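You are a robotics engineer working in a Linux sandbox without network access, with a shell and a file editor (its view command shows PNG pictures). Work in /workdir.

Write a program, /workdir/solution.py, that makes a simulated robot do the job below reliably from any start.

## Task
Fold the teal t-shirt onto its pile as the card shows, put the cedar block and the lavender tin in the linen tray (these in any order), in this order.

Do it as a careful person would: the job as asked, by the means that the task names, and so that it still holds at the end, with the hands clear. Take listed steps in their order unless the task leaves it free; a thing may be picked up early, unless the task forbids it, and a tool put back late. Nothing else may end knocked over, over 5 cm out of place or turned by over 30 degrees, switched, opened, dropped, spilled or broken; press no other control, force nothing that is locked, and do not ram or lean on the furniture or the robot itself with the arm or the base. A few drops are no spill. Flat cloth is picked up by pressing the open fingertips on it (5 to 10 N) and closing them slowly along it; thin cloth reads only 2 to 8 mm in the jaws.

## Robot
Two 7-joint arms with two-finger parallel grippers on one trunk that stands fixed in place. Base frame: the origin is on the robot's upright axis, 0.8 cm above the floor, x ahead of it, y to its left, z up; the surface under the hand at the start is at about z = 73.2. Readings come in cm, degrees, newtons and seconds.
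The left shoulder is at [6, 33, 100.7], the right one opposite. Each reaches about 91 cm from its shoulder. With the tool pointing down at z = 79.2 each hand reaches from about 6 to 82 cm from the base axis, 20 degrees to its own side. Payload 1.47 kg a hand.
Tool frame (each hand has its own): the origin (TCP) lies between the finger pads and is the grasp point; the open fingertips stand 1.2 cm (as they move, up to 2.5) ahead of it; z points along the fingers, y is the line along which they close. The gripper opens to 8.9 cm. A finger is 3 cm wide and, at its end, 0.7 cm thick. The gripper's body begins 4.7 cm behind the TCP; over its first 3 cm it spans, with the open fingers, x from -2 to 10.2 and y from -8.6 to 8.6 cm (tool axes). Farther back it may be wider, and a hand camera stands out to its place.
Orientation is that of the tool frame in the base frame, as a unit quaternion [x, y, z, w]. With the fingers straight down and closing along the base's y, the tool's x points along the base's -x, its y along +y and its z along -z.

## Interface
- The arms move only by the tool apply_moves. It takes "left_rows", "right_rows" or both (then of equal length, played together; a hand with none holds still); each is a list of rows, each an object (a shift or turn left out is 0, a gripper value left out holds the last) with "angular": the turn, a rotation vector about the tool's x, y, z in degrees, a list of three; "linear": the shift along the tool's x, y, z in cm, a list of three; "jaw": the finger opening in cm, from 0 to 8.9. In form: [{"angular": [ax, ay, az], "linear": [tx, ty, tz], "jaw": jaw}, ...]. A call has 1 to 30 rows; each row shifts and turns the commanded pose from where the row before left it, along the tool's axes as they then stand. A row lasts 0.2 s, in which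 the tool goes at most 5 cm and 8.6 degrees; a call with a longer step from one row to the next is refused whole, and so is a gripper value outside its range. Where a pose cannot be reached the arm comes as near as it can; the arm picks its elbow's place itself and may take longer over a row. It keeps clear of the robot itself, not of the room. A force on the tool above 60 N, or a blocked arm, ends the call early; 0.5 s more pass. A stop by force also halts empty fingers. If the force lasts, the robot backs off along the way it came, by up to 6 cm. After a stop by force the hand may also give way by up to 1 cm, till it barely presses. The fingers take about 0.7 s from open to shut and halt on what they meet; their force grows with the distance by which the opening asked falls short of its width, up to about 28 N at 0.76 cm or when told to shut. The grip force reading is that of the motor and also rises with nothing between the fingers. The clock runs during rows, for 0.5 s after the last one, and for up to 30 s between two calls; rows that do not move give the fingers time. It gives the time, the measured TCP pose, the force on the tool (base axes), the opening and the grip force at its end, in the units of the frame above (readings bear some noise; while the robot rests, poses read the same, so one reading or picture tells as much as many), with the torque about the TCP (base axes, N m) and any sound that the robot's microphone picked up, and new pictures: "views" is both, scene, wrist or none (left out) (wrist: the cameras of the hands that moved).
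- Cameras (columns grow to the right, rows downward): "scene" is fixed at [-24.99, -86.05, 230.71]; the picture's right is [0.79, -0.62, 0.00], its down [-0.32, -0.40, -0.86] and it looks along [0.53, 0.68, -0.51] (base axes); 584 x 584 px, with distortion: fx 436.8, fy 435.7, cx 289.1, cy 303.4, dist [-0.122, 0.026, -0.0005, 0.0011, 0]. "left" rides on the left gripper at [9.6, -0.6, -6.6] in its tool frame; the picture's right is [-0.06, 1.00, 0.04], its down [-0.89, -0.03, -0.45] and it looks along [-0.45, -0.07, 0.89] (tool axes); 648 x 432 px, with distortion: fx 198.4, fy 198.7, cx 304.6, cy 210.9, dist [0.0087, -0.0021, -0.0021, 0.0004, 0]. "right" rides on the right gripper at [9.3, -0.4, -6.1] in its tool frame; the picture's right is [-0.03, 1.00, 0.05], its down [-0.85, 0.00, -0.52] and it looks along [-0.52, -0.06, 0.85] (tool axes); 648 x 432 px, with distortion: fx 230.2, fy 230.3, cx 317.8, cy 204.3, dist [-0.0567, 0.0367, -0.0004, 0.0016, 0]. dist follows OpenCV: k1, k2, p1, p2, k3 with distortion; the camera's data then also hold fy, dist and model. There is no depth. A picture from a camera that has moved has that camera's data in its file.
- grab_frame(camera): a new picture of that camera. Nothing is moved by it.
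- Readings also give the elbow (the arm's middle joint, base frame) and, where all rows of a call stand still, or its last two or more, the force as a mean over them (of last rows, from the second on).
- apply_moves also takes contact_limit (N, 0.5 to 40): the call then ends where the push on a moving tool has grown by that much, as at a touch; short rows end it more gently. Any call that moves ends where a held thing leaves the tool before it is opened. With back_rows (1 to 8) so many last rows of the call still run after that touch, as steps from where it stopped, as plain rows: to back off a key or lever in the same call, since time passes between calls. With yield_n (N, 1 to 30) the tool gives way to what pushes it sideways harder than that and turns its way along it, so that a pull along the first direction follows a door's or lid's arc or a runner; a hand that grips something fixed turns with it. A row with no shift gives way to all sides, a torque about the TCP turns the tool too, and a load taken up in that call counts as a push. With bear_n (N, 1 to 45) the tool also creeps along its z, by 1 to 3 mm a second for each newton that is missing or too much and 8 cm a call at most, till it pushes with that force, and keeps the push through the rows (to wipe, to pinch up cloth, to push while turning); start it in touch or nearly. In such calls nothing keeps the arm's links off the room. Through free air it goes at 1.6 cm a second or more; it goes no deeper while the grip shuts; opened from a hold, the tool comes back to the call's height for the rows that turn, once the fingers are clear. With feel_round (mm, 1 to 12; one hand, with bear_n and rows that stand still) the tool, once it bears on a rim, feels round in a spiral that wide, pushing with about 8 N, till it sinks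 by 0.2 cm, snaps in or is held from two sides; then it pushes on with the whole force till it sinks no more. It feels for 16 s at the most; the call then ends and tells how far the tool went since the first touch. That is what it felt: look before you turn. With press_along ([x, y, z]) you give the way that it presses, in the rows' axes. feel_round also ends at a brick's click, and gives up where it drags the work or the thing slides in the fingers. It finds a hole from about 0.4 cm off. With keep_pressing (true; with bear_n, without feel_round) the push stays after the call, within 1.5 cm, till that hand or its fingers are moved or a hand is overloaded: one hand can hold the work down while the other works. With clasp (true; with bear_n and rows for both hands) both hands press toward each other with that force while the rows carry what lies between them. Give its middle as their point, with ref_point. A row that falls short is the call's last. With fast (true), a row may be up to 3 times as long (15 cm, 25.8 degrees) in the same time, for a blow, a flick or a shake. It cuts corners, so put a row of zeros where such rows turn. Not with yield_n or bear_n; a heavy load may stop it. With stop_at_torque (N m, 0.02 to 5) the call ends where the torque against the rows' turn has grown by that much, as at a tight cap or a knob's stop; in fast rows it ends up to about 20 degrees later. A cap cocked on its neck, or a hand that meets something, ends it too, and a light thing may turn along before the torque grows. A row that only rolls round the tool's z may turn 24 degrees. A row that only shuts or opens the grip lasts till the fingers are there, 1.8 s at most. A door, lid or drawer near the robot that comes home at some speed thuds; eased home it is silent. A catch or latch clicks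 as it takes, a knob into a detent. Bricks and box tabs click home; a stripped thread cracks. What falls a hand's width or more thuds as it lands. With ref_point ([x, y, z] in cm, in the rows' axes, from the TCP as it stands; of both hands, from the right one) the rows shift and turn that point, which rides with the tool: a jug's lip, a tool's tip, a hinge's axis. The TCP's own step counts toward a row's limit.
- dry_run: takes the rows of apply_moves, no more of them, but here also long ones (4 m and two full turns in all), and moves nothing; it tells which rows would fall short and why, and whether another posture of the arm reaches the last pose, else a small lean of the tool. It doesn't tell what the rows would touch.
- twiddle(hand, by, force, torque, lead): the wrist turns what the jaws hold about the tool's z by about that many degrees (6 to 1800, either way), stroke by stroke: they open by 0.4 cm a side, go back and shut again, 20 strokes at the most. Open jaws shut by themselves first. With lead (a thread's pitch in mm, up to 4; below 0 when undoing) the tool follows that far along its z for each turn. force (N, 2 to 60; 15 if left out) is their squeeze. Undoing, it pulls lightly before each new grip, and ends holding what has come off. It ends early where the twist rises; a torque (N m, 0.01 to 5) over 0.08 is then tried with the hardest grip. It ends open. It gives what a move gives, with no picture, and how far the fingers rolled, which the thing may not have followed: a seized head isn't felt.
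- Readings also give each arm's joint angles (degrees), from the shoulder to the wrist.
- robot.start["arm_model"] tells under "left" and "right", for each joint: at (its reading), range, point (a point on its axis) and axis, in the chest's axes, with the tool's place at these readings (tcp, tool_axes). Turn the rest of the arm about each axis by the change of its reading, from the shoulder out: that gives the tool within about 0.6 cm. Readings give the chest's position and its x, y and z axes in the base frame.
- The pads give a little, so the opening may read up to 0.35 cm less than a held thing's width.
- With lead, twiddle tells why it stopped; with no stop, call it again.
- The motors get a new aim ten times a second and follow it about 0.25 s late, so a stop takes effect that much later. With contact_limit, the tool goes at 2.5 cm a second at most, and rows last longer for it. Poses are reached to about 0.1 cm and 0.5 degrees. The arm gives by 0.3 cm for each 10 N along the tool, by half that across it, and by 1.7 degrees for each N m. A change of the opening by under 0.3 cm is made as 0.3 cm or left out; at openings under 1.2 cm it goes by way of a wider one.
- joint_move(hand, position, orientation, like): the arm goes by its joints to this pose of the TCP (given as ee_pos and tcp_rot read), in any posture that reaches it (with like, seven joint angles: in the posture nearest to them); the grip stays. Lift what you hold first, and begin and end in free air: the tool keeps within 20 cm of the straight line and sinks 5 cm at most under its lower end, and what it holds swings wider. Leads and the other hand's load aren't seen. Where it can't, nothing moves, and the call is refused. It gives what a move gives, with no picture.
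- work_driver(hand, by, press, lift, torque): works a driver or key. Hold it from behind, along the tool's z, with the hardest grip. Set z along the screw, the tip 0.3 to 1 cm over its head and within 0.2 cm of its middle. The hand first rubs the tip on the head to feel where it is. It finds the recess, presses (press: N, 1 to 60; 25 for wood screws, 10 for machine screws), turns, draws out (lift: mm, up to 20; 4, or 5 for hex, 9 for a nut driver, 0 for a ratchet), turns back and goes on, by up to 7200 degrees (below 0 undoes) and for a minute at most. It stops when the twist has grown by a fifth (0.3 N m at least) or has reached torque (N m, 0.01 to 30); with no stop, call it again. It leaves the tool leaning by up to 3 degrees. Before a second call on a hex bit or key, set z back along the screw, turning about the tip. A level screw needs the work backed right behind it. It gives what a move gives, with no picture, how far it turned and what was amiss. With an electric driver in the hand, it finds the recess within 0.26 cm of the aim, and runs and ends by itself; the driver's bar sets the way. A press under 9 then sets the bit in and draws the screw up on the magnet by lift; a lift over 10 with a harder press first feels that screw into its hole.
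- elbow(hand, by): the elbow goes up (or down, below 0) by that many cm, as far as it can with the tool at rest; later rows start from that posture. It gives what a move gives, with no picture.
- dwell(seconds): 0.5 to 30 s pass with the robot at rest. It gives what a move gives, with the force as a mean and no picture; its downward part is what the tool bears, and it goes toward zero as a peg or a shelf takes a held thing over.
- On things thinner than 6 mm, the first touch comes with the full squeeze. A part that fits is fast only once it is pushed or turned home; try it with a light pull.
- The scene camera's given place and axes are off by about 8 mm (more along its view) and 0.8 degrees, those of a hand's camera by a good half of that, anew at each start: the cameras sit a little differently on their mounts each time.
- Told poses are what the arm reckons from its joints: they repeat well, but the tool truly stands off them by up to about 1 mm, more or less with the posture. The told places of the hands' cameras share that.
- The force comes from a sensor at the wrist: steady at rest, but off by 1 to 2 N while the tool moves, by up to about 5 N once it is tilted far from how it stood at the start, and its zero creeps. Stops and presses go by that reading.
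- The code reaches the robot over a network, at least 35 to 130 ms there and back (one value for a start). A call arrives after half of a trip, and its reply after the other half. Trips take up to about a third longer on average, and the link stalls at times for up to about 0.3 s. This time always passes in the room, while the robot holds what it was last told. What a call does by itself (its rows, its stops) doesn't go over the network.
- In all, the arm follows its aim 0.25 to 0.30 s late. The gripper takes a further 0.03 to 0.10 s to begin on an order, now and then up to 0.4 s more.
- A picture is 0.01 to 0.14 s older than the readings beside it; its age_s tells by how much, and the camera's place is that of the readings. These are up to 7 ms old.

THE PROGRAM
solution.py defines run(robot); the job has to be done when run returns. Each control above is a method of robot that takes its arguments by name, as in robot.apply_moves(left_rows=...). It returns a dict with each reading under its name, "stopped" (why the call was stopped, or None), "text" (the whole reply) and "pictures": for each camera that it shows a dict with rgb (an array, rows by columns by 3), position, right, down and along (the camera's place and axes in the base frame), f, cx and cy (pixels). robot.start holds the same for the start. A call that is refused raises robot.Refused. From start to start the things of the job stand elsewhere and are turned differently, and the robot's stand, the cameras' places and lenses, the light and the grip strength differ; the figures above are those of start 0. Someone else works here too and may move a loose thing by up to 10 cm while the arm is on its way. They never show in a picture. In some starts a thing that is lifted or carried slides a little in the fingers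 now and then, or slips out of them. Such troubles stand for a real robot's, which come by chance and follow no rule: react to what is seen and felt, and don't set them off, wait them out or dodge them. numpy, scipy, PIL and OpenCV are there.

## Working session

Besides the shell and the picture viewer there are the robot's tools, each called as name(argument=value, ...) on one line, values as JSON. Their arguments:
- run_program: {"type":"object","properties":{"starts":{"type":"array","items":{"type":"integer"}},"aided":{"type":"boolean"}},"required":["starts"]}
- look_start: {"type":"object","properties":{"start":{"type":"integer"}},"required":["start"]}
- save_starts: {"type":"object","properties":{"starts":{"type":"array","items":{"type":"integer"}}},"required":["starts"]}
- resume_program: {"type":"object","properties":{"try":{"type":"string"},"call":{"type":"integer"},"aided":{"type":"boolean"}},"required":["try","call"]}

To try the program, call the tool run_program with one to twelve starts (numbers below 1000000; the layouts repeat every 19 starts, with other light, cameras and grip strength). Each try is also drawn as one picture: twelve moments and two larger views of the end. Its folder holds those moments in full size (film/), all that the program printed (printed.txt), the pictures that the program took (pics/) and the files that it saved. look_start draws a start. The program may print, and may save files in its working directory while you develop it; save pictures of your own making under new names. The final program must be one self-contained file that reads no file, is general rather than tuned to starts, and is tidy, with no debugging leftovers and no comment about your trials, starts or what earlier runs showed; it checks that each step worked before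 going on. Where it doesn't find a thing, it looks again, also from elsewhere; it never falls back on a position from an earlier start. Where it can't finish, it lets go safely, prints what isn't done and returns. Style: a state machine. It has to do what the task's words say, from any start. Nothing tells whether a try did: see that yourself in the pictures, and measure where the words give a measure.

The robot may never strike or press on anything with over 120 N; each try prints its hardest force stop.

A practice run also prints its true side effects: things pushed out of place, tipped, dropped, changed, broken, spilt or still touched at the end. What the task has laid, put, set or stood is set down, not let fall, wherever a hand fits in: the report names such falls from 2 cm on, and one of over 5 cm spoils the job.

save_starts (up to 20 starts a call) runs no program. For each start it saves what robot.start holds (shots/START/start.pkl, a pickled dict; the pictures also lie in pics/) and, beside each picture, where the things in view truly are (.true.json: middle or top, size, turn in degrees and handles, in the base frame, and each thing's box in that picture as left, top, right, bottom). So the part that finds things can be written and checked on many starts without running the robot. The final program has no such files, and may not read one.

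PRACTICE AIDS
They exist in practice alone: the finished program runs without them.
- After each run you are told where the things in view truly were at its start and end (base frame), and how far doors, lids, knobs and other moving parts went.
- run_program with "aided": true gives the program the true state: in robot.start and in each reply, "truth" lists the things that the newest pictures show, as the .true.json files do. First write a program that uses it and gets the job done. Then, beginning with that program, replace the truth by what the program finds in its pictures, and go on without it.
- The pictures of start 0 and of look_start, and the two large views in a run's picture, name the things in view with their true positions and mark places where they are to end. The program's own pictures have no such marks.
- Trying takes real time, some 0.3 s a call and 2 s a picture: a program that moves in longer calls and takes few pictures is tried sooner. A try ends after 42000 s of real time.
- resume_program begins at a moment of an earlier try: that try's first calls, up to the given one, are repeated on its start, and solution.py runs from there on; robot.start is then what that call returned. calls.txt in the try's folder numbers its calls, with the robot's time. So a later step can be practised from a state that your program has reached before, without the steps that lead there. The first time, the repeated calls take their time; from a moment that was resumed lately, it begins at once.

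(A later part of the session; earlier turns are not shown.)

run_program(starts=[0,1,2,4,5,6,7,8,12,13,15,16], aided=true)

```text
start 0: the program ran to its end; ended at 15 s after 7 calls; force stops 0; side effects: none; picture: runs/008_start0/film.png
truly, at the start (base frame, cm): teal baby t-shirt middle [76.3, 33.1, 76.2], its own corners (two of the hem, then the upper outer ends) [[79.0, 34.5, 73.3], [81.6, 28.3, 73.3], [79.8, 25.3, 73.2], [70.8, 38.8, 73.4]], the middle of its top edge [77.6, 30.4, 76.9], 23% lying open; cedar block middle [55.1, 48.0, 74.2], turned -113.0 degrees; linen tray top [68.2, -31.5, 73.6], turned -89.0 degrees; lavender tin middle [60.8, 32.9, 74.3], turned -24.0 degrees; folded baby t-shirt middle [63.5, -32.1, 76.6], turned -88.0 degrees; folded baby t-shirt middle [64.0, -31.5, 74.6], turned -91.0 degrees; linen tray middle [68.2, -31.5, 74.3], turned -89.0 degrees; folding card middle [92.1, -31.7, 84.8], turned -88.0 degrees
truly, at the end (base frame, cm): teal baby t-shirt middle [76.3, 33.1, 76.2], its own corners (two of the hem, then the upper outer ends) [[79.0, 34.5, 73.3], [81.6, 28.3, 73.3], [79.8, 25.3, 73.2], [70.8, 38.8, 73.4]], the middle of its top edge [77.6, 30.4, 76.9], 23% lying open; cedar block middle [55.1, 48.0, 74.2], turned -113.0 degrees; linen tray top [68.2, -31.5, 73.6], turned -89.0 degrees; lavender tin middle [60.8, 32.9, 74.3], turned -24.0 degrees; folded baby t-shirt middle [63.5, -32.1, 76.6], turned -88.0 degrees; folded baby t-shirt middle [64.0, -31.5, 74.6], turned -91.0 degrees; linen tray middle [68.2, -31.5, 74.3], turned -89.0 degrees; folding card middle [92.1, -31.7, 84.8], turned -88.0 degrees

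start 1: the program ran to its end; ended at 15 s after 7 calls; force stops 0; side effects: none; picture: runs/008_start1/film.png
truly, at the start (base frame, cm): teal baby t-shirt middle [79.9, 12.0, 78.3], its own corners (two of the hem, then the upper outer ends) [[84.9, 15.4, 75.1], [81.4, 14.1, 75.1], [71.9, 17.4, 75.6], [82.8, 2.7, 75.1]], the middle of its top edge [71.4, 8.0, 75.7], 24% lying open; cedar block middle [59.1, 25.7, 75.9], turned -95.0 degrees; linen tray top [65.2, -46.6, 75.4], turned -92.0 degrees; lavender tin middle [59.2, 11.0, 76.1], turned -18.0 degrees; folded baby t-shirt middle [60.7, -47.0, 78.4], turned -91.0 degrees; folded baby t-shirt middle [61.2, -46.4, 76.4], turned -93.0 degrees
truly, at the end (base frame, cm): teal baby t-shirt middle [79.9, 12.0, 78.3], its own corners (two of the hem, then the upper outer ends) [[84.9, 15.4, 75.1], [81.4, 14.1, 75.1], [71.9, 17.4, 75.6], [82.8, 2.7, 75.1]], the middle of its top edge [71.4, 8.0, 75.7], 24% lying open; cedar block middle [59.1, 25.7, 75.9], turned -95.0 degrees; linen tray top [65.2, -46.6, 75.4], turned -92.0 degrees; lavender tin middle [59.2, 11.0, 76.1], turned -18.0 degrees; folded baby t-shirt middle [60.7, -47.0, 78.4], turned -91.0 degrees; folded baby t-shirt middle [61.2, -46.4, 76.4], turned -93.0 degrees; linen tray middle [65.2, -46.6, 76.1], turned -92.0 degrees; folding card middle [87.7, -53.8, 86.6], turned -95.0 degrees

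start 2: the program ran to its end; ended at 14 s after 7 calls; force stops 0; side effects: none; picture: runs/008_start2/film.png
truly, at the start (base frame, cm): teal baby t-shirt middle [80.7, 21.4, 76.8], its own corners (two of the hem, then the upper outer ends) [[78.0, 20.3, 73.9], [75.8, 26.6, 73.9], [77.7, 29.4, 73.8], [85.8, 15.3, 74.0]], the middle of its top edge [79.6, 24.2, 77.5], 22% lying open; cedar block middle [63.7, 38.1, 74.7], turned -48.0 degrees; linen tray top [67.3, -42.4, 74.2], turned -97.0 degrees; lavender tin middle [60.9, 23.9, 74.8], turned 10.0 degrees; folded baby t-shirt middle [62.2, -42.4, 77.2], turned -95.0 degrees; folded baby t-shirt middle [62.8, -41.8, 75.2], turned -98.0 degrees; linen tray middle [67.3, -42.4, 74.9], turned -97.0 degrees
truly, at the end (base frame, cm): teal baby t-shirt middle [80.7, 21.4, 76.8], its own corners (two of the hem, then the upper outer ends) [[78.0, 20.3, 73.9], [75.8, 26.6, 73.9], [77.7, 29.4, 73.8], [85.8, 15.3, 74.0]], the middle of its top edge [79.6, 24.2, 77.5], 22% lying open; cedar block middle [63.7, 38.1, 74.7], turned -48.0 degrees; linen tray top [67.3, -42.4, 74.2], turned -97.0 degrees; lavender tin middle [60.9, 23.9, 74.8], turned 10.0 degrees; folded baby t-shirt middle [62.2, -42.4, 77.2], turned -95.0 degrees; folded baby t-shirt middle [62.8, -41.8, 75.2], turned -98.0 degrees; linen tray middle [67.3, -42.4, 74.9], turned -97.0 degrees; folding card middle [91.1, -41.6, 85.4], turned -94.0 degrees

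start 4: the program ran to its end; ended at 13 s after 7 calls; force stops 0; side effects: none; picture: runs/008_start4/film.png
truly, at the start (base frame, cm): teal baby t-shirt middle [75.8, 33.4, 76.6], its own corners (two of the hem, then the upper outer ends) [[73.2, 31.9, 73.7], [70.2, 37.9, 73.7], [71.7, 41.0, 73.7], [81.6, 28.0, 73.8]], the middle of its top edge [74.3, 36.0, 77.3], 22% lying open; cedar block middle [54.3, 44.0, 74.6], turned -49.0 degrees; linen tray top [69.9, -25.7, 74.0], turned -82.0 degrees; lavender tin middle [55.1, 34.1, 74.7], turned 20.0 degrees
truly, at the end (base frame, cm): teal baby t-shirt middle [75.8, 33.4, 76.6], its own corners (two of the hem, then the upper outer ends) [[73.2, 31.9, 73.7], [70.2, 37.9, 73.7], [71.7, 41.0, 73.7], [81.6, 28.0, 73.8]], the middle of its top edge [74.3, 36.0, 77.3], 22% lying open; cedar block middle [54.3, 44.0, 74.6], turned -49.0 degrees; linen tray top [69.9, -25.7, 74.0], turned -82.0 degrees; lavender tin middle [55.1, 34.1, 74.7], turned 20.0 degrees; folded baby t-shirt middle [65.5, -26.9, 77.0], turned -81.0 degrees; folded baby t-shirt middle [65.9, -26.2, 75.0], turned -83.0 degrees; linen tray middle [69.9, -25.7, 74.8], turned -82.0 degrees; folding card middle [93.5, -27.7, 85.2], turned -85.0 degrees

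start 5: the program ran to its end; ended at 15 s after 7 calls; force stops 0; side effects: none; picture: runs/008_start5/film.png
truly, at the start (base frame, cm): teal baby t-shirt middle [77.7, 35.9, 77.5], its own corners (two of the hem, then the upper outer ends) [[73.3, 31.7, 74.3], [76.5, 33.6, 74.3], [86.4, 31.7, 74.7], [73.4, 44.6, 74.2]], the middle of its top edge [85.5, 41.1, 74.8], 24% lying open; cedar block middle [55.1, 47.4, 75.1], turned -71.0 degrees; linen tray top [73.3, -26.0, 74.5], turned -87.0 degrees; lavender tin middle [56.2, 34.6, 75.3], turned 36.0 degrees; folded baby t-shirt middle [68.4, -26.8, 77.5], turned -86.0 degrees; folded baby t-shirt middle [68.9, -26.1, 75.5], turned -88.0 degrees; linen tray middle [73.3, -26.0, 75.2], turned -87.0 degrees
truly, at the end (base frame, cm): teal baby t-shirt middle [77.7, 35.9, 77.5], its own corners (two of the hem, then the upper outer ends) [[73.3, 31.7, 74.3], [76.5, 33.6, 74.3], [86.4, 31.7, 74.7], [73.4, 44.6, 74.2]], the middle of its top edge [85.5, 41.1, 74.8], 24% lying open; cedar block middle [55.1, 47.4, 75.1], turned -71.0 degrees; linen tray top [73.3, -26.0, 74.5], turned -87.0 degrees; lavender tin middle [56.2, 34.6, 75.3], turned 36.0 degrees; folded baby t-shirt middle [68.4, -26.8, 77.5], turned -86.0 degrees; folded baby t-shirt middle [68.9, -26.1, 75.5], turned -88.0 degrees; linen tray middle [73.3, -26.0, 75.2], turned -87.0 degrees; folding card middle [96.1, -23.1, 85.8], turned -84.0 degrees

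start 6: the program ran to its end; ended at 14 s after 7 calls; force stops 0; side effects: none; picture: runs/008_start6/film.png
truly, at the start (base frame, cm): teal baby t-shirt middle [76.7, 42.0, 76.1], its own corners (two of the hem, then the upper outer ends) [[79.3, 43.6, 73.3], [82.4, 37.6, 73.3], [80.9, 34.5, 73.2], [70.8, 47.2, 73.3]], the middle of its top edge [78.3, 39.4, 76.9], 23% lying open; cedar block middle [54.4, 54.0, 74.1], turned -127.0 degrees; linen tray top [74.7, -24.3, 73.6], turned -85.0 degrees; lavender tin middle [58.2, 43.9, 74.2], turned 11.0 degrees; folded baby t-shirt middle [69.8, -25.3, 76.6], turned -84.0 degrees; folded baby t-shirt middle [70.3, -24.6, 74.6], turned -86.0 degrees; linen tray middle [74.7, -24.3, 74.3], turned -85.0 degrees
truly, at the end (base frame, cm): teal baby t-shirt middle [76.7, 42.0, 76.1], its own corners (two of the hem, then the upper outer ends) [[79.3, 43.6, 73.3], [82.4, 37.6, 73.3], [80.9, 34.5, 73.2], [70.8, 47.2, 73.3]], the middle of its top edge [78.3, 39.4, 76.9], 23% lying open; cedar block middle [54.4, 54.0, 74.1], turned -127.0 degrees; linen tray top [74.7, -24.3, 73.6], turned -85.0 degrees; lavender tin middle [58.2, 43.9, 74.2], turned 11.0 degrees; folded baby t-shirt middle [69.8, -25.3, 76.6], turned -84.0 degrees; folded baby t-shirt middle [70.3, -24.6, 74.6], turned -86.0 degrees; linen tray middle [74.7, -24.3, 74.3], turned -85.0 degrees; folding card middle [97.4, -20.6, 84.8], turned -84.0 degrees

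start 7: the program ran to its end; ended at 14 s after 7 calls; force stops 0; side effects: none; picture: runs/008_start7/film.png
truly, at the start (base frame, cm): teal baby t-shirt middle [77.9, 19.0, 77.6], its own corners (two of the hem, then the upper outer ends) [[81.3, 23.5, 74.9], [83.2, 15.4, 74.9], [80.1, 9.4, 76.0], [72.0, 16.1, 74.9]], the middle of its top edge [74.6, 14.1, 80.5], 24% lying open; cedar block middle [59.8, 36.1, 75.8], turned -85.0 degrees; linen tray top [66.6, -45.3, 75.1], turned -101.0 degrees; lavender tin middle [61.1, 26.0, 75.9], turned 6.0 degrees; folded baby t-shirt middle [61.9, -44.9, 78.2], turned -100.0 degrees; folded baby t-shirt middle [62.5, -44.4, 76.2], turned -102.0 degrees
truly, at the end (base frame, cm): teal baby t-shirt middle [77.9, 19.0, 77.6], its own corners (two of the hem, then the upper outer ends) [[81.3, 23.5, 74.9], [83.2, 15.4, 74.9], [80.1, 9.4, 76.0], [72.0, 16.1, 74.9]], the middle of its top edge [74.6, 14.1, 80.5], 24% lying open; cedar block middle [59.8, 36.1, 75.8], turned -85.0 degrees; linen tray top [66.6, -45.3, 75.1], turned -101.0 degrees; lavender tin middle [61.1, 26.0, 75.9], turned 6.0 degrees; folded baby t-shirt middle [61.9, -44.9, 78.2], turned -100.0 degrees; folded baby t-shirt middle [62.5, -44.4, 76.2], turned -102.0 degrees; linen tray middle [66.6, -45.3, 75.8], turned -101.0 degrees; folding card middle [90.8, -42.5, 86.4], turned -91.0 degrees

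start 8: the program ran to its end; ended at 15 s after 7 calls; force stops 0; side effects: none; picture: runs/008_start8/film.png
truly, at the start (base frame, cm): teal baby t-shirt middle [79.0, 21.6, 75.9], its own corners (two of the hem, then the upper outer ends) [[74.1, 19.9, 73.6], [70.0, 27.6, 73.7], [73.6, 29.9, 74.2], [84.9, 17.8, 73.6]], the middle of its top edge [79.4, 25.3, 76.1], 28% lying open; cedar block middle [53.2, 35.0, 74.6], turned -88.0 degrees; linen tray top [72.0, -40.7, 73.9], turned -82.0 degrees; lavender tin middle [55.1, 25.0, 74.6], turned 29.0 degrees; folded baby t-shirt middle [67.5, -41.8, 76.9], turned -81.0 degrees; folded baby t-shirt middle [67.9, -41.1, 74.9], turned -84.0 degrees
truly, at the end (base frame, cm): teal baby t-shirt middle [79.0, 21.6, 75.9], its own corners (two of the hem, then the upper outer ends) [[74.1, 19.9, 73.6], [70.0, 27.6, 73.7], [73.6, 29.9, 74.2], [84.9, 17.8, 73.6]], the middle of its top edge [79.4, 25.3, 76.1], 28% lying open; cedar block middle [53.2, 35.0, 74.6], turned -88.0 degrees; linen tray top [72.0, -40.7, 73.9], turned -82.0 degrees; lavender tin middle [55.1, 25.0, 74.6], turned 29.0 degrees; folded baby t-shirt middle [67.5, -41.8, 76.9], turned -81.0 degrees; folded baby t-shirt middle [67.9, -41.1, 74.9], turned -84.0 degrees; linen tray middle [72.0, -40.7, 74.5], turned -82.0 degrees; folding card middle [93.9, -30.3, 85.2], turned -85.0 degrees

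start 12: the program ran to its end; ended at 14 s after 7 calls; force stops 0; side effects: none; picture: runs/008_start12/film.png
truly, at the start (base frame, cm): teal baby t-shirt middle [73.3, 41.5, 76.6], its own corners (two of the hem, then the upper outer ends) [[77.9, 45.5, 73.4], [74.6, 43.7, 73.4], [64.7, 45.7, 73.9], [77.5, 32.7, 73.4]], the middle of its top edge [65.5, 36.4, 74.0], 24% lying open; cedar block middle [52.5, 53.5, 74.3], turned -134.0 degrees; linen tray top [67.4, -25.2, 73.7], turned -87.0 degrees; lavender tin middle [55.5, 36.9, 74.4], turned 17.0 degrees; folded baby t-shirt middle [62.7, -26.0, 76.7], turned -86.0 degrees
truly, at the end (base frame, cm): teal baby t-shirt middle [73.3, 41.5, 76.6], its own corners (two of the hem, then the upper outer ends) [[77.9, 45.5, 73.4], [74.6, 43.7, 73.4], [64.7, 45.7, 73.9], [77.5, 32.7, 73.4]], the middle of its top edge [65.5, 36.4, 74.0], 24% lying open; cedar block middle [52.5, 53.5, 74.3], turned -134.0 degrees; linen tray top [67.4, -25.2, 73.7], turned -87.0 degrees; lavender tin middle [55.5, 36.9, 74.4], turned 17.0 degrees; folded baby t-shirt middle [62.7, -26.0, 76.7], turned -86.0 degrees; folded baby t-shirt middle [63.2, -25.3, 74.7], turned -88.0 degrees; linen tray middle [67.4, -25.2, 74.4], turned -87.0 degrees; folding card middle [92.1, -18.8, 84.9], turned -88.0 degrees

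start 13: the program ran to its end; ended at 14 s after 7 calls; force stops 0; side effects: none; picture: runs/008_start13/film.png
truly, at the start (base frame, cm): teal baby t-shirt middle [83.6, 19.7, 77.1], its own corners (two of the hem, then the upper outer ends) [[88.4, 20.1, 74.6], [89.2, 27.7, 74.8], [90.8, 26.8, 74.6], [88.3, 10.4, 75.5]], the middle of its top edge [82.3, 24.0, 77.1], 23% lying open; cedar block middle [60.3, 39.8, 75.4], turned -89.0 degrees; linen tray top [65.9, -38.3, 74.8], turned -94.0 degrees; lavender tin middle [55.9, 26.3, 75.6], turned -7.0 degrees; folded baby t-shirt middle [60.9, -38.5, 77.8], turned -92.0 degrees; folded baby t-shirt middle [61.5, -37.9, 75.8], turned -95.0 degrees; linen tray middle [65.9, -38.3, 75.5], turned -94.0 degrees
truly, at the end (base frame, cm): teal baby t-shirt middle [83.6, 19.7, 77.1], its own corners (two of the hem, then the upper outer ends) [[88.4, 20.1, 74.6], [89.2, 27.7, 74.8], [90.8, 26.8, 74.6], [88.3, 10.4, 75.5]], the middle of its top edge [82.3, 24.0, 77.1], 23% lying open; cedar block middle [60.3, 39.8, 75.4], turned -89.0 degrees; linen tray top [65.9, -38.3, 74.8], turned -94.0 degrees; lavender tin middle [55.9, 26.3, 75.6], turned -7.0 degrees; folded baby t-shirt middle [60.9, -38.5, 77.8], turned -92.0 degrees; folded baby t-shirt middle [61.5, -37.9, 75.8], turned -95.0 degrees; linen tray middle [65.9, -38.3, 75.5], turned -94.0 degrees; folding card middle [89.3, -37.3, 86.1], turned -93.0 degrees

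start 15: the program ran to its end; ended at 15 s after 7 calls; force stops 0; side effects: none; picture: runs/008_start15/film.png
truly, at the start (base frame, cm): teal baby t-shirt middle [77.0, 37.9, 77.6], its own corners (two of the hem, then the upper outer ends) [[81.5, 42.0, 74.4], [78.3, 40.2, 74.4], [68.4, 42.2, 74.9], [81.2, 29.1, 74.4]], the middle of its top edge [69.2, 32.8, 75.0], 24% lying open; cedar block middle [57.6, 45.4, 75.3], turned -92.0 degrees; linen tray top [72.4, -27.1, 74.7], turned -90.0 degrees; lavender tin middle [60.8, 36.4, 75.4], turned -1.0 degrees; folded baby t-shirt middle [68.0, -27.7, 77.7], turned -88.0 degrees; folded baby t-shirt middle [68.5, -27.0, 75.7], turned -91.0 degrees; linen tray middle [72.4, -27.1, 75.4], turned -90.0 degrees
truly, at the end (base frame, cm): teal baby t-shirt middle [77.0, 37.9, 77.6], its own corners (two of the hem, then the upper outer ends) [[81.5, 42.0, 74.4], [78.3, 40.2, 74.4], [68.4, 42.2, 74.9], [81.2, 29.1, 74.4]], the middle of its top edge [69.2, 32.8, 75.0], 24% lying open; cedar block middle [57.6, 45.4, 75.3], turned -92.0 degrees; linen tray top [72.4, -27.1, 74.7], turned -90.0 degrees; lavender tin middle [60.8, 36.4, 75.4], turned -1.0 degrees; folded baby t-shirt middle [68.0, -27.7, 77.7], turned -88.0 degrees; folded baby t-shirt middle [68.5, -27.0, 75.7], turned -91.0 degrees; linen tray middle [72.4, -27.1, 75.4], turned -90.0 degrees; folding card middle [95.4, -22.9, 85.9], turned -89.0 degrees

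start 16: the program ran to its end; ended at 14 s after 7 calls; force stops 0; side effects: none; picture: runs/008_start16/film.png
truly, at the start (base frame, cm): teal baby t-shirt middle [74.2, 29.0, 76.5], its own corners (two of the hem, then the upper outer ends) [[78.6, 33.2, 73.3], [75.4, 31.3, 73.3], [65.4, 33.0, 73.8], [78.6, 20.3, 73.3]], the middle of its top edge [66.5, 23.6, 73.9], 24% lying open; cedar block middle [52.1, 40.6, 74.2], turned -96.0 degrees; linen tray top [71.8, -38.3, 73.6], turned -83.0 degrees; lavender tin middle [59.7, 28.5, 74.2], turned 5.0 degrees
truly, at the end (base frame, cm): teal baby t-shirt middle [74.2, 29.0, 76.5], its own corners (two of the hem, then the upper outer ends) [[78.6, 33.2, 73.3], [75.4, 31.3, 73.3], [65.4, 33.0, 73.8], [78.6, 20.3, 73.3]], the middle of its top edge [66.5, 23.6, 73.9], 24% lying open; cedar block middle [52.1, 40.6, 74.2], turned -96.0 degrees; linen tray top [71.8, -38.3, 73.6], turned -83.0 degrees; lavender tin middle [59.7, 28.5, 74.2], turned 5.0 degrees; folded baby t-shirt middle [66.9, -39.4, 76.6], turned -81.0 degrees; folded baby t-shirt middle [67.4, -38.7, 74.6], turned -84.0 degrees; linen tray middle [71.8, -38.3, 74.3], turned -83.0 degrees; folding card middle [94.7, -33.7, 84.8], turned -84.0 degrees
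```

```bash
cd /workdir/dev; ls -la . ../runs; cat mo.py
```

```text
.:
total 64
drwxr-xr-x 2 agent agent 4096 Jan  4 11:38 .
drwxr-xr-x 8 agent agent 4096 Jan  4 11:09 ..
-rw-r--r-- 1 agent agent 3243 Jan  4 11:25 base.py
-rw-r--r-- 1 agent agent 1311 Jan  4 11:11 cam.py
-rw-r--r-- 1 agent agent  700 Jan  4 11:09 e1.py
-rw-r--r-- 1 agent agent 1214 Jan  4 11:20 e2.py
-rw-r--r-- 1 agent agent 2986 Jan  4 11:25 e3.py
-rw-r--r-- 1 agent agent 3820 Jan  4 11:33 e4.py
-rw-r--r-- 1 agent agent  955 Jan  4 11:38 e5.py
-rw-r--r-- 1 agent agent 1293 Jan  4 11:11 kin.py
-rw-r--r-- 1 agent agent 4773 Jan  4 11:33 mo.py
-rw-r--r-- 1 agent agent  849 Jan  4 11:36 ms.py
-rw-r--r-- 1 agent agent 1266 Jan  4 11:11 off.py
-rw-r--r-- 1 agent agent  910 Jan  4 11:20 sheet.py

../runs:
total 104
drwxr-xr-x 26 agent agent 4096 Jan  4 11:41 .
drwxr-xr-x  8 agent agent 4096 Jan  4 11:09 ..
drwxr-xr-x  3 agent agent 4096 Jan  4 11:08 002_start11
drwxr-xr-x  4 agent agent 4096 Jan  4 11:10 003_start0
drwxr-xr-x  4 agent agent 4096 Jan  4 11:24 005_start0
drwxr-xr-x  4 agent agent 4096 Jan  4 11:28 006_start1
drwxr-xr-x  4 agent agent 4096 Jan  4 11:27 006_start11
drwxr-xr-x  4 agent agent 4096 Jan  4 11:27 006_start30
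drwxr-xr-x  4 agent agent 4096 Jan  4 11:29 006_start49
drwxr-xr-x  4 agent agent 4096 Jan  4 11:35 007_start11
drwxr-xr-x  4 agent agent 4096 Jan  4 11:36 007_start30
drwxr-xr-x  4 agent agent 4096 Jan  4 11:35 007_start49
drwxr-xr-x  4 agent agent 4096 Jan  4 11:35 007_start68
drwxr-xr-x  4 agent agent 4096 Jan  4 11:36 007_start87
drwxr-xr-x  4 agent agent 4096 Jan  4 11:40 008_start0
drwxr-xr-x  4 agent agent 4096 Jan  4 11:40 008_start1
drwxr-xr-x  4 agent agent 4096 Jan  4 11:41 008_start12
drwxr-xr-x  4 agent agent 4096 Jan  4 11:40 008_start13
drwxr-xr-x  4 agent agent 4096 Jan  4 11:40 008_start15
drwxr-xr-x  4 agent agent 4096 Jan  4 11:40 008_start16
drwxr-xr-x  4 agent agent 4096 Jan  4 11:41 008_start2
drwxr-xr-x  4 agent agent 4096 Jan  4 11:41 008_start4
drwxr-xr-x  4 agent agent 4096 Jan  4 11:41 008_start5
drwxr-xr-x  4 agent agent 4096 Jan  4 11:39 008_start6
drwxr-xr-x  4 agent agent 4096 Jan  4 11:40 008_start7
drwxr-xr-x  4 agent agent 4096 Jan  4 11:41 008_start8
import numpy as np, cv2, time, pickle, os
from scipy.spatial.transform import Rotation as Rot
START=int(os.getcwd().split('start')[-1].split('_')[0]) if 'start' in os.getcwd() else -1
HANDS=('left','right'); SIDE={'left':1,'right':-1}
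UP=np.array([0,0,1.])
def rot(axis,a): return Rot.from_euler(axis,a,degrees=True).as_matrix()
def aim(yaw,tilt,roll=0.):
    return rot('z',yaw)@rot('y',-tilt)@np.diag([1.,-1,-1])@rot('z',roll)
def unit(a): a=np.radians(a); return np.array([np.cos(a),np.sin(a)])
def angle(v): return float(np.degrees(np.arctan2(v[1],v[0])))
def wrap(a,p=360.): return (a+p/2)%p-p/2
def at(xy,z): return np.array([xy[0],xy[1],z],float)
def tipoff(R): return R@np.array([-1.45*np.clip(R[2,0]/.4,-1,1),0,2.5])
def shoulder(h): return np.array([6.,33*SIDE[h],100.7])
def stretch(h,p,R):
    d=p-tipoff(R)-24.7*R[:,2]-shoulder(h); a=d@R[:,2]
    return float(np.hypot(a,np.sqrt(max(d@d-a*a,0))-7.6))
def radial(h,p): return angle(np.asarray(p)[:2]-shoulder(h)[:2])
def lean(h,p,yaw,lo=0,hi=60):
    ts=np.arange(lo,hi+1,2.5); s=np.array([stretch(h,p,aim(yaw,t)) for t in ts])
    ok=np.flatnonzero(s<=max(61,s.min()+.5)); 
    if s[ok[0]]>63.5: print('far',h,np.round(p),round(s[ok[0]],1))
    return float(ts[ok[0]])
class Bot:
    def __init__(s,robot):
        s.r=robot; s.last=robot.start; s.t0=time.time(); s.jaw={h:8.9 for h in HANDS}; s.truth=robot.start.get('truth',[])
    def tcp(s,h): return np.array(s.last[h+'_ee_pos'],float), Rot.from_quat(s.last[h+'_tcp_rot']).as_matrix()
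    def pose(s,h): p,R=s.tcp(h); return p+tipoff(R),R
    def go(s,*legs,tag='',**kw):
        hs=[h for h in HANDS if any(h in l for l in legs)]
        cur={h:(*s.pose(h),s.jaw[h]) for h in hs}; track={h:[cur[h]] for h in hs}
        for l in legs:
            n=l.get('rows',1); T={}
            for h in hs:
                p,R,j=cur[h]; q,Q,k=(list(l.get(h,()))+[None]*3)[:3]
                q=p if q is None else np.asarray(q,float); Q=R if Q is None else Q; k=j if k is None else k
                rv=Rot.from_matrix(R.T@Q).as_rotvec(); a=np.linalg.norm(rv)
                n=max(n,int(np.ceil((np.linalg.norm(q-p)+5*a)/l.get('step',4.8))),int(np.ceil(np.degrees(a)/8.4)))
                T[h]=(p,R,j,q,rv,k); cur[h]=(q,Q,k)
            for h,(p,R,j,q,rv,k) in T.items():
                track[h]+=[(p+(q-p)*i/n,R@Rot.from_rotvec(rv*i/n).as_matrix(),j+(k-j)*i/n if l.get('ramp') else k) for i in range(1,n+1)]
        rows={}
        for h in hs:
            rows[h]=[]
            for (p,R,j),(q,Q,k) in zip(track[h],track[h][1:]):
                r={'linear':(R.T@(q-tipoff(Q)-p+tipoff(R))).tolist(),'angular':Rot.from_matrix(R.T@Q).as_rotvec(degrees=True).tolist()}
                if k!=j: r['jaw']=float(k)
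                rows[h].append(r)
            s.jaw[h]=cur[h][2]
        n=len(rows[hs[0]]); t=s.last['time_s']
        for i in range(0,n,30):
            s.last=s.r.apply_moves(**{h+'_rows':rows[h][i:i+30] for h in hs},**kw)
            s.note()
            if s.last['stopped']: print('STOP',s.last['stopped']); break
        s.show(f"{tag} n{n} dt{s.last['time_s']-t:.1f}")
    def note(s):
        for l in s.last['text'].split('\n'):
            if not l.startswith(('time_s','left_','right_','chest','left joints','right joints','pictures')): print('   !',l[:200])
    def show(s,tag=''):
        L=s.last
        print(tag,'t',L['time_s'],f'real {time.time()-s.t0:.0f}',*[f"| {h[0]} {s.pose(h)[0].round(1).tolist()} F{L[h+'_force']} {L[h+'_finger_gap']}/{L[h+'_grasp_force']}" for h in HANDS])
    def jm(s,h,p,R,like=(20,20,0,100,0,50,0)):
        s.last=s.r.joint_move(hand=h,position=(p-tipoff(R)).tolist(),orientation=Rot.from_matrix(R).as_quat().tolist(),like=list(like))
    def pics(s,*cs):
        out=[]
        for c in cs:
            r=s.r.grab_frame(camera=c); out.append(r['pictures'][c])
            if any('teal' in o['name'] for o in r.get('truth',[])): s.truth=r['truth']
        o=s.shirt()
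        if o: print('  shirt',o['own_corners'],'neck',o['neck'],'top',o['top_z'],o['lies_open'],o['corners'])
        return out
    def shirt(s):
        for o in s.truth:
            if 'teal' in o['name']: return o
    def pinch(s,G,z,f=6,opening=2.8,thick=.5):
        """G: hand -> (xy, R, out): out is the direction of the moving finger, or None"""
        st={h:at(np.asarray(xy)+(0 if o is None else np.asarray(o)*(opening-.4)/2),z) for h,(xy,R,o) in G.items()}
        s.go({h:(st[h]+(thick+3)*UP,G[h][1],opening) for h in G},{**{h:(st[h]+thick*UP,) for h in G},'rows':2},tag='down')
        d=np.mean([G[h][1].T@-UP for h in G],0); d/=np.linalg.norm(d)
        s.go({**{h:() for h in G},'rows':2},{**{h:(at(G[h][0],s.pose(h)[0][2])+.01,None,0) for h in G},'rows':4,'ramp':True},bear_n=f,press_along=d.tolist(),tag='pinch')
```

```bash
cd /workdir/dev; cat cam.py; cat off.py; cat e5.py; cat ms.py; cat kin.py
```

```text
def project(p, X):
    X=np.asarray(X,float); d=X-np.asarray(p['position'])
    z=d@np.asarray(p['along']); zz=np.maximum(z,1e-3)
    x=d@np.asarray(p['right'])/zz; y=d@np.asarray(p['down'])/zz
    k1,k2,p1,p2,k3=p.get('dist',np.zeros(5))
    r2=x*x+y*y; g=1+r2*(k1+r2*(k2+r2*k3))
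    u=(x*g+2*p1*x*y+p2*(r2+2*x*x))*p['f']+p['cx']; v=(y*g+p1*(r2+2*y*y)+2*p2*x*y)*p.get('fy',p['f'])+p['cy']
    bad=(z<0.5)|(1+r2*(3*k1+r2*(5*k2+7*r2*k3))<0.1)|(r2>9)
    return np.stack([np.where(bad,-1e4,u),np.where(bad,-1e4,v)],-1)
def rays(p,uv):
    K=np.array([[p['f'],0,p['cx']],[0,p.get('fy',p['f']),p['cy']],[0,0,1.]])
    n=cv2.undistortPointsIter(np.asarray(uv,float).reshape(-1,1,2),K,np.asarray(p.get('dist',np.zeros(5)),float),None,None,(3,40,1e-6)).reshape(-1,2)
    d=n[:,:1]*np.asarray(p['right'])+n[:,1:]*np.asarray(p['down'])+np.asarray(p['along'])
    return d/np.linalg.norm(d,axis=1,keepdims=True)
def onplane(p,uv,z):
    d=rays(p,uv); o=np.asarray(p['position']); return o+d*((z-o[2])/d[:,2:])
def topview(p,z,x=(35,105),y=(-70,70),s=8):
    xs=x[1]-np.arange(int((x[1]-x[0])*s))/s; ys=y[1]-np.arange(int((y[1]-y[0])*s))/s
    X,Y=np.meshgrid(xs,ys,indexing='ij')
    uv=project(p,np.stack([X,Y,np.full_like(X,z)],-1)).astype(np.float32)
    return cv2.remap(p['rgb'],uv[...,0],uv[...,1],cv2.INTER_CUBIC)
import sys,json,glob
for f in ('base','cam','kin'): exec(open(f'/workdir/dev/{f}.py').read())
def start(i): return pickle.load(open(f'/workdir/shots/{i}/start.pkl','rb'))
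def truth(i):
    out={}
    for c in ('scene','left','right'):
        for o in json.load(open(f'/workdir/shots/{i}/pics/000_{c}.true.json'))['things']:
            k=o['name']+('_top' if 'top' in o else '')
            if k in out and 'folded' in k and o['centre'][2]<out[k]['centre'][2]: continue
            out[k]=o
    return out
def loadpic(f):
    p=json.load(open(f[:-4]+'.json')); p['rgb']=cv2.imread(f)[...,::-1].copy()
    for k in('position','right','down','along','dist'):
        if k in p: p[k]=np.array(p[k],float)
    return p
def save(n,im): cv2.imwrite(f'/workdir/view/{n}.png',np.ascontiguousarray(im[...,::-1]) if im.ndim==3 else im)
def grid(ims,c):
    h=max(i.shape[0] for i in ims);w=max(i.shape[1] for i in ims)
    ims=[np.pad(i,((0,h-i.shape[0]),(0,w-i.shape[1]),(0,0))) for i in ims]
    ims+= [np.zeros_like(ims[0])]*(-len(ims)%c)
    return np.vstack([np.hstack(ims[i:i+c]) for i in range(0,len(ims),c)])
def label(im,t):
    im=np.ascontiguousarray(im); cv2.putText(im,str(t),(4,16),0,.55,(0,0,0),3); cv2.putText(im,str(t),(4,16),0,.55,(255,255,0),1); return im
def cam(p,yaw,tilt):
    R=aim(yaw,tilt); return np.array(p,float)-R@np.array([9.5,0,-6.4])+tipoff(R),R
def run(robot):
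    b=Bot(robot)
    b.jm('left',*cam([54,22,122],0,34)); b.jm('right',*cam([54,-22,122],0,34))
    T=[]
    for c in HANDS: T+=robot.grab_frame(camera=c)['truth']
    pickle.dump(T,open('truth.pkl','wb'))
    g=lambda n:max([np.array(o['centre']) for o in T if o['name']==n and 'centre' in o],key=lambda c:c[2])
    tin,pile,blk=g('lavender tin'),g('folded baby t-shirt'),g('cedar block')
    log=[]
    def v(l,r,j=None):
        b.go({'left':(*l,j),'right':(*r,j)},{'left':(),'right':(),'rows':2},views='wrist'); log.append({k:v for k,v in b.last.items()})
    m=(tin+blk)/2
    v(cam([54,22,122],0,34),cam([54,-22,122],0,34))
    v(cam([m[0],m[1],100],0,29),cam([pile[0]+2,pile[1],104],0,29))
    v(cam([m[0],m[1]+5,102],-60,35),cam([pile[0]+2,pile[1]-5,106],60,35),0)
    pickle.dump(log,open('log.pkl','wb'))
    print(' '*2500)
from off import *
c=int(sys.argv[1]); sc=float(sys.argv[2]); ims=[]
for a in sys.argv[3:]:
    d,sel=a.split('/'); r,s=d.split('_'); d=f'/workdir/runs/{int(r):03d}_start{s}'
    f=[x for x in sorted(glob.glob(d+'/pics/*.png'),key=lambda x:(int(os.path.basename(x).split('_')[0]),x)) if '/000_' not in x]
    f=eval('f['+sel+']') if ':' in sel else [f[i] for i in eval('['+sel+']')]
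    for x in f:
        im=cv2.imread(x)[...,::-1]
        if 'scene' in x:
            p=loadpic(x); u,v=project(p,[65,-8,88]); w=p['f']*55/np.linalg.norm(p['position']-[65,-8,88]); k=324/w
            im=cv2.warpAffine(im,np.array([[k,0,324-k*u],[0,k,216-k*v]]),(648,432),flags=cv2.INTER_CUBIC)
        ims.append(label(cv2.resize(im,None,fx=sc,fy=sc,interpolation=cv2.INTER_AREA if sc<1 else cv2.INTER_CUBIC),s+':'+os.path.basename(x)[:-4]))
save('a',grid(ims,c))
class Arm:
    def __init__(s,m,chest,axes):
        A=np.array(axes,float).T; c=np.array(chest,float)
        s.at=np.radians(m['at']); s.lim=np.radians(m['range'])
        s.pt=np.array(m['point'])@A.T+c; s.ax=np.array(m['axis'])@A.T; s.ax/=np.linalg.norm(s.ax,axis=1,keepdims=True)
        s.tcp=A@np.array(m['tcp'])+c; s.R=A@np.array(m['tool_axes']).T
    def fk(s,q):
        R=np.eye(3); t=np.zeros(3); P=[];Z=[]
        for i in range(7):
            P.append(R@s.pt[i]+t); Z.append(R@s.ax[i])
            Ri=cv2.Rodrigues(s.ax[i]*(q[i]-s.at[i]))[0]
            t=R@(s.pt[i]-Ri@s.pt[i])+t; R=R@Ri
        return R@s.tcp+t,R@s.R,np.array(P),np.array(Z)
    def ik(s,p,R,q0,rest=None,it=60):
        q=np.array(q0,float)
        for _ in range(it):
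            x,M,P,Z=s.fk(q)
            e=np.r_[(p-x)/30,cv2.Rodrigues(R@M.T)[0].ravel()]
            J=np.vstack([np.cross(Z,x-P).T/30,Z.T])
            Ji=J.T@np.linalg.inv(J@J.T+2e-3*np.eye(6))
            d=Ji@e
            if rest is not None: d+=(np.eye(7)-Ji@J)@(0.2*np.array([0,0,1,0,.3,0,0])*(rest-q))
            d*=min(1,0.4/max(np.abs(d).max(),1e-9))
            q=np.clip(q+d,s.lim[:,0]+.05,s.lim[:,1]-.05)
            if np.abs(d).max()<1e-3: break
        return q,np.linalg.norm(e[:3])*30,np.degrees(np.linalg.norm(e[3:]))
```

```bash
cd /workdir/dev; cat e4.py; ls ../runs/008_start0 ../runs/008_start0/pics; cat ../shots/0/*.true.json ../shots/0/pics/*scene*.true.json 2>/dev/null | head -100
```

```text
def frame(b):
    c=np.array(b.shirt()['own_corners'])[:,:2]; O=(c[0]+c[1])/2; ex=(c[1]-c[0]); ex/=np.linalg.norm(ex); ey=np.array([-ex[1],ex[0]])
    if ey@(np.array(b.shirt()['centre'][:2])-O)<0: ex,ey=-ex,-ey
    return O,ex,ey
def grip(h,xy,z,closing,lo=0):
    r=radial(h,xy)-SIDE[h]*10; yaw=r+wrap(closing+90-r,180)
    return aim(yaw,lean(h,at(xy,z),yaw,lo))
def fold(b,z,J,rest=1.0,thick=.5,opening=2.8,high=.85):
    """J: hand -> (from, to, R0, R1)"""
    def outv(R,d):
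        y=R[:2,1]; k=y@d/np.linalg.norm(d)
        return y*np.sign(k) if abs(k)>.4 else None
    b.pinch({h:(a,R0,outv(R0,a-c)) for h,(a,c,R0,R1) in J.items()},z,thick=thick,opening=opening)
    legs=[]
    n=max(8,int(max(np.linalg.norm(a-c) for a,c,_,_ in J.values())/2.5))
    for t in np.linspace(0,1,n+1)[1:]:
        l={}
        for h,(a,c,R0,R1) in J.items():
            k=(1-np.cos(np.pi*t))/2; r=np.linalg.norm(c-a)/2
            l[h]=(at(a+(c-a)*k,z+.5+(rest-.2)*k+high*r*np.sin(np.pi*t)),R0@Rot.from_rotvec(Rot.from_matrix(R0.T@R1).as_rotvec()*k).as_matrix())
        legs.append(l)
    b.go(*legs,tag='arc',views='wrist')
    l1={'rows':3,'ramp':True};l2={'rows':2};l3={}
    for h,(a,c,R0,R1) in J.items():
        o=outv(R1,c-a); d=(c-a)/np.linalg.norm(c-a); p=c+(0 if o is None else o*1.2)
        l1[h]=(at(p,z+rest),None,opening); l2[h]=(at(p+2*d,z+rest+.3),); l3[h]=(at(p+2.5*d,z+rest+5),)
    b.go(l1,l2,l3,tag='rel')
def look(b,z,c):
    b.go({'left':(at(c+[-12,30],z+20),aim(-20,30),8.9),'right':(at(c+[-8,0],z+14),aim(0,29),8.9)},tag='look'); b.pics('right')
def run(robot):
    b=Bot(robot); print(time.ctime()); z=74.2
    b.jm('left',np.array([52,20,100.]),aim(-10,20)); b.jm('right',np.array([52,-25,100.]),aim(10,20))
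    O,ex,ey=frame(b); P=lambda u,v:O+u*ex+v*ey; U=angle(ex)
    def job(h,a,c,c0,c1,lo=0): return (a,c,grip(h,a,z,c0,lo),grip(h,c,z,c1,lo))
    if START==11:
        fold(b,z,{'right':job('right',P(18.9,25),P(-3.3,25),U,U),'left':job('left',P(11.6,1.3),P(4,1.3),U-35,U-35,35)}); look(b,z,P(0,17))
        b.go({'right':(at(P(8,0),z+12),aim(30,35))})
        fold(b,z,{'left':job('left',P(-18.9,25),P(3,25),U,U-15),'right':job('right',P(-11.6,1.3),P(-4,1.3),U+20,U+20,30)},rest=1.3); look(b,z,P(0,17))
    if START==30:
        b.go({'left':([45,30,100],)})
        fold(b,z,{'right':job('right',P(18.9,25),P(-3.3,25),U,U)}); look(b,z,P(0,17))
        fold(b,z,{'right':job('right',P(11.6,1.3),P(4,1.0),U,U)}); look(b,z,P(0,17))
        fold(b,z,{'right':job('right',P(-11.6,1.3),P(-4,1.0),U,U)}); look(b,z,P(0,17))
        b.go({'right':([55,-38,95],)})
        fold(b,z,{'left':job('left',P(-18.9,25),P(3,25),U,U-15)},rest=1.3); look(b,z,P(0,17))
    if START in(49,68,87):
        u,v=(12,30.3) if START!=87 else (12,1.2)
        L=aim(-25,40);R=aim(15,40)
        b.pinch({'left':(P(-u,v),L,None),'right':(P(u,v),R,None)},z,opening=2.5)
        w=u-1.1
        def hold(c,hgt,a,lo=40):
            l={}
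            for h in HANDS:
                p=at(np.array(c)+SIDE[h]*w*unit(90+a),z+hgt); yaw=radial(h,p)-SIDE[h]*10
                l[h]=(p,aim(yaw,lean(h,p,yaw,lo,80)))
            return l
        if START==49:
            b.go(hold(P(0,22),20,-7),hold([66,-9],36,-7),hold([66,-7],36,40),hold([67,-1],35,83),hold([67.5,3],30,83),tag='up',views='both'); b.pics('scene')
            b.go({**hold([64,-27],1.2,83),'step':3.5},tag='lay',views='both')
        else:
            b.go(hold(P(0,15),20,-7),hold([74,-9],39,-7),hold([79,-11],31 if START==68 else 35,-7),tag='up',views='both'); b.pics('scene')
            b.go({**hold([52,-7.5],1.2,-7),'step':3.5},tag='lay',views='both')
        b.go({**{h:(b.pose(h)[0]+.1*UP,None,3) for h in HANDS},'rows':3},{h:(b.pose(h)[0]+6*UP,) for h in HANDS},tag='rel')
        look(b,z,np.array([66.,-12]))
    print(time.ctime()); print(' '*2500)
../runs/008_start0:
calls.txt
film
film.png
log.pkl
pics
printed.txt
solution.py
truth.pkl

../runs/008_start0/pics:
000_left.json
000_left.png
000_right.json
000_right.png
000_scene.json
000_scene.png
004_left.json
004_left.png
005_right.json
005_right.png
006_left.json
006_left.png
006_right.json
006_right.png
007_left.json
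007_left.png
007_right.json
007_right.png
008_left.json
008_left.png
008_right.json
008_right.png
{"time_s": 0.0, "things": [{"name": "teal baby t-shirt", "centre": [76.3, 33.1, 76.2], "corners": [[68.0, 33.0, 75.3], [79.7, 24.3, 73.3], [85.8, 34.3, 73.7], [71.6, 39.6, 73.6]], "top_z": 82.8, "own_corners": [[79.0, 34.5, 73.3], [81.6, 28.3, 73.3], [79.8, 25.3, 73.2], [70.8, 38.8, 73.4]], "lies_open": 0.23, "neck": [77.6, 30.4, 76.9], "box": [279, 399, 316, 426]}, {"name": "cedar block", "centre": [55.1, 48.0, 74.2], "size": [5.9, 3.2, 2.0], "yaw": -113.0, "tilt": 0, "foot_top_z": [73.1, 75.2], "box": [239, 411, 247, 423]}, {"name": "linen tray", "top": [68.2, -31.5, 73.6], "size": [22.8, 30.3], "yaw": -89.0}, {"name": "lavender tin", "centre": [60.8, 32.9, 74.3], "size": [5.2, 5.1, 2.3], "yaw": -24.0, "tilt": 0, "foot_top_z": [73.1, 75.4], "box": [266, 424, 277, 436]}, {"name": "folded baby t-shirt", "centre": [63.5, -32.1, 76.6], "size": [16.3, 17.8, 2.0], "yaw": -88.0, "tilt": 0, "foot_top_z": [75.6, 77.6], "box": [362, 499, 406, 547]}, {"name": "folded baby t-shirt", "centre": [64.0, -31.5, 74.6], "size": [16.3, 17.8, 2.0], "yaw": -91.0, "tilt": 0, "foot_top_z": [73.6, 75.6], "box": [361, 526, 404, 547]}, {"name": "linen tray", "centre": [68.2, -31.5, 74.3], "size": [23.3, 30.9, 2.4], "yaw": -89.0, "tilt": 0, "foot_top_z": [73.1, 75.5], "box": [336, 475, 433, 564]}, {"name": "folding card", "centre": [92.1, -31.7, 84.8], "size": [32.0, 10.2, 23.3], "yaw": -88.0, "tilt": 0, "foot_top_z": [73.1, 96.5], "box": [385, 423, 474, 520]}]}
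```

```bash
cd /workdir/dev; python3 ms.py 6 0.5 8_0/2: 8_1/2: 8_2/2: 8_4/2: 8_5/2: 8_6/2:; cp ../view/a.png ../view/b.png; python3 ms.py 6 0.5 8_7/2: 8_8/2: 8_12/2: 8_13/2: 8_15/2: 8_16/2:
```

```text
(no output)
```

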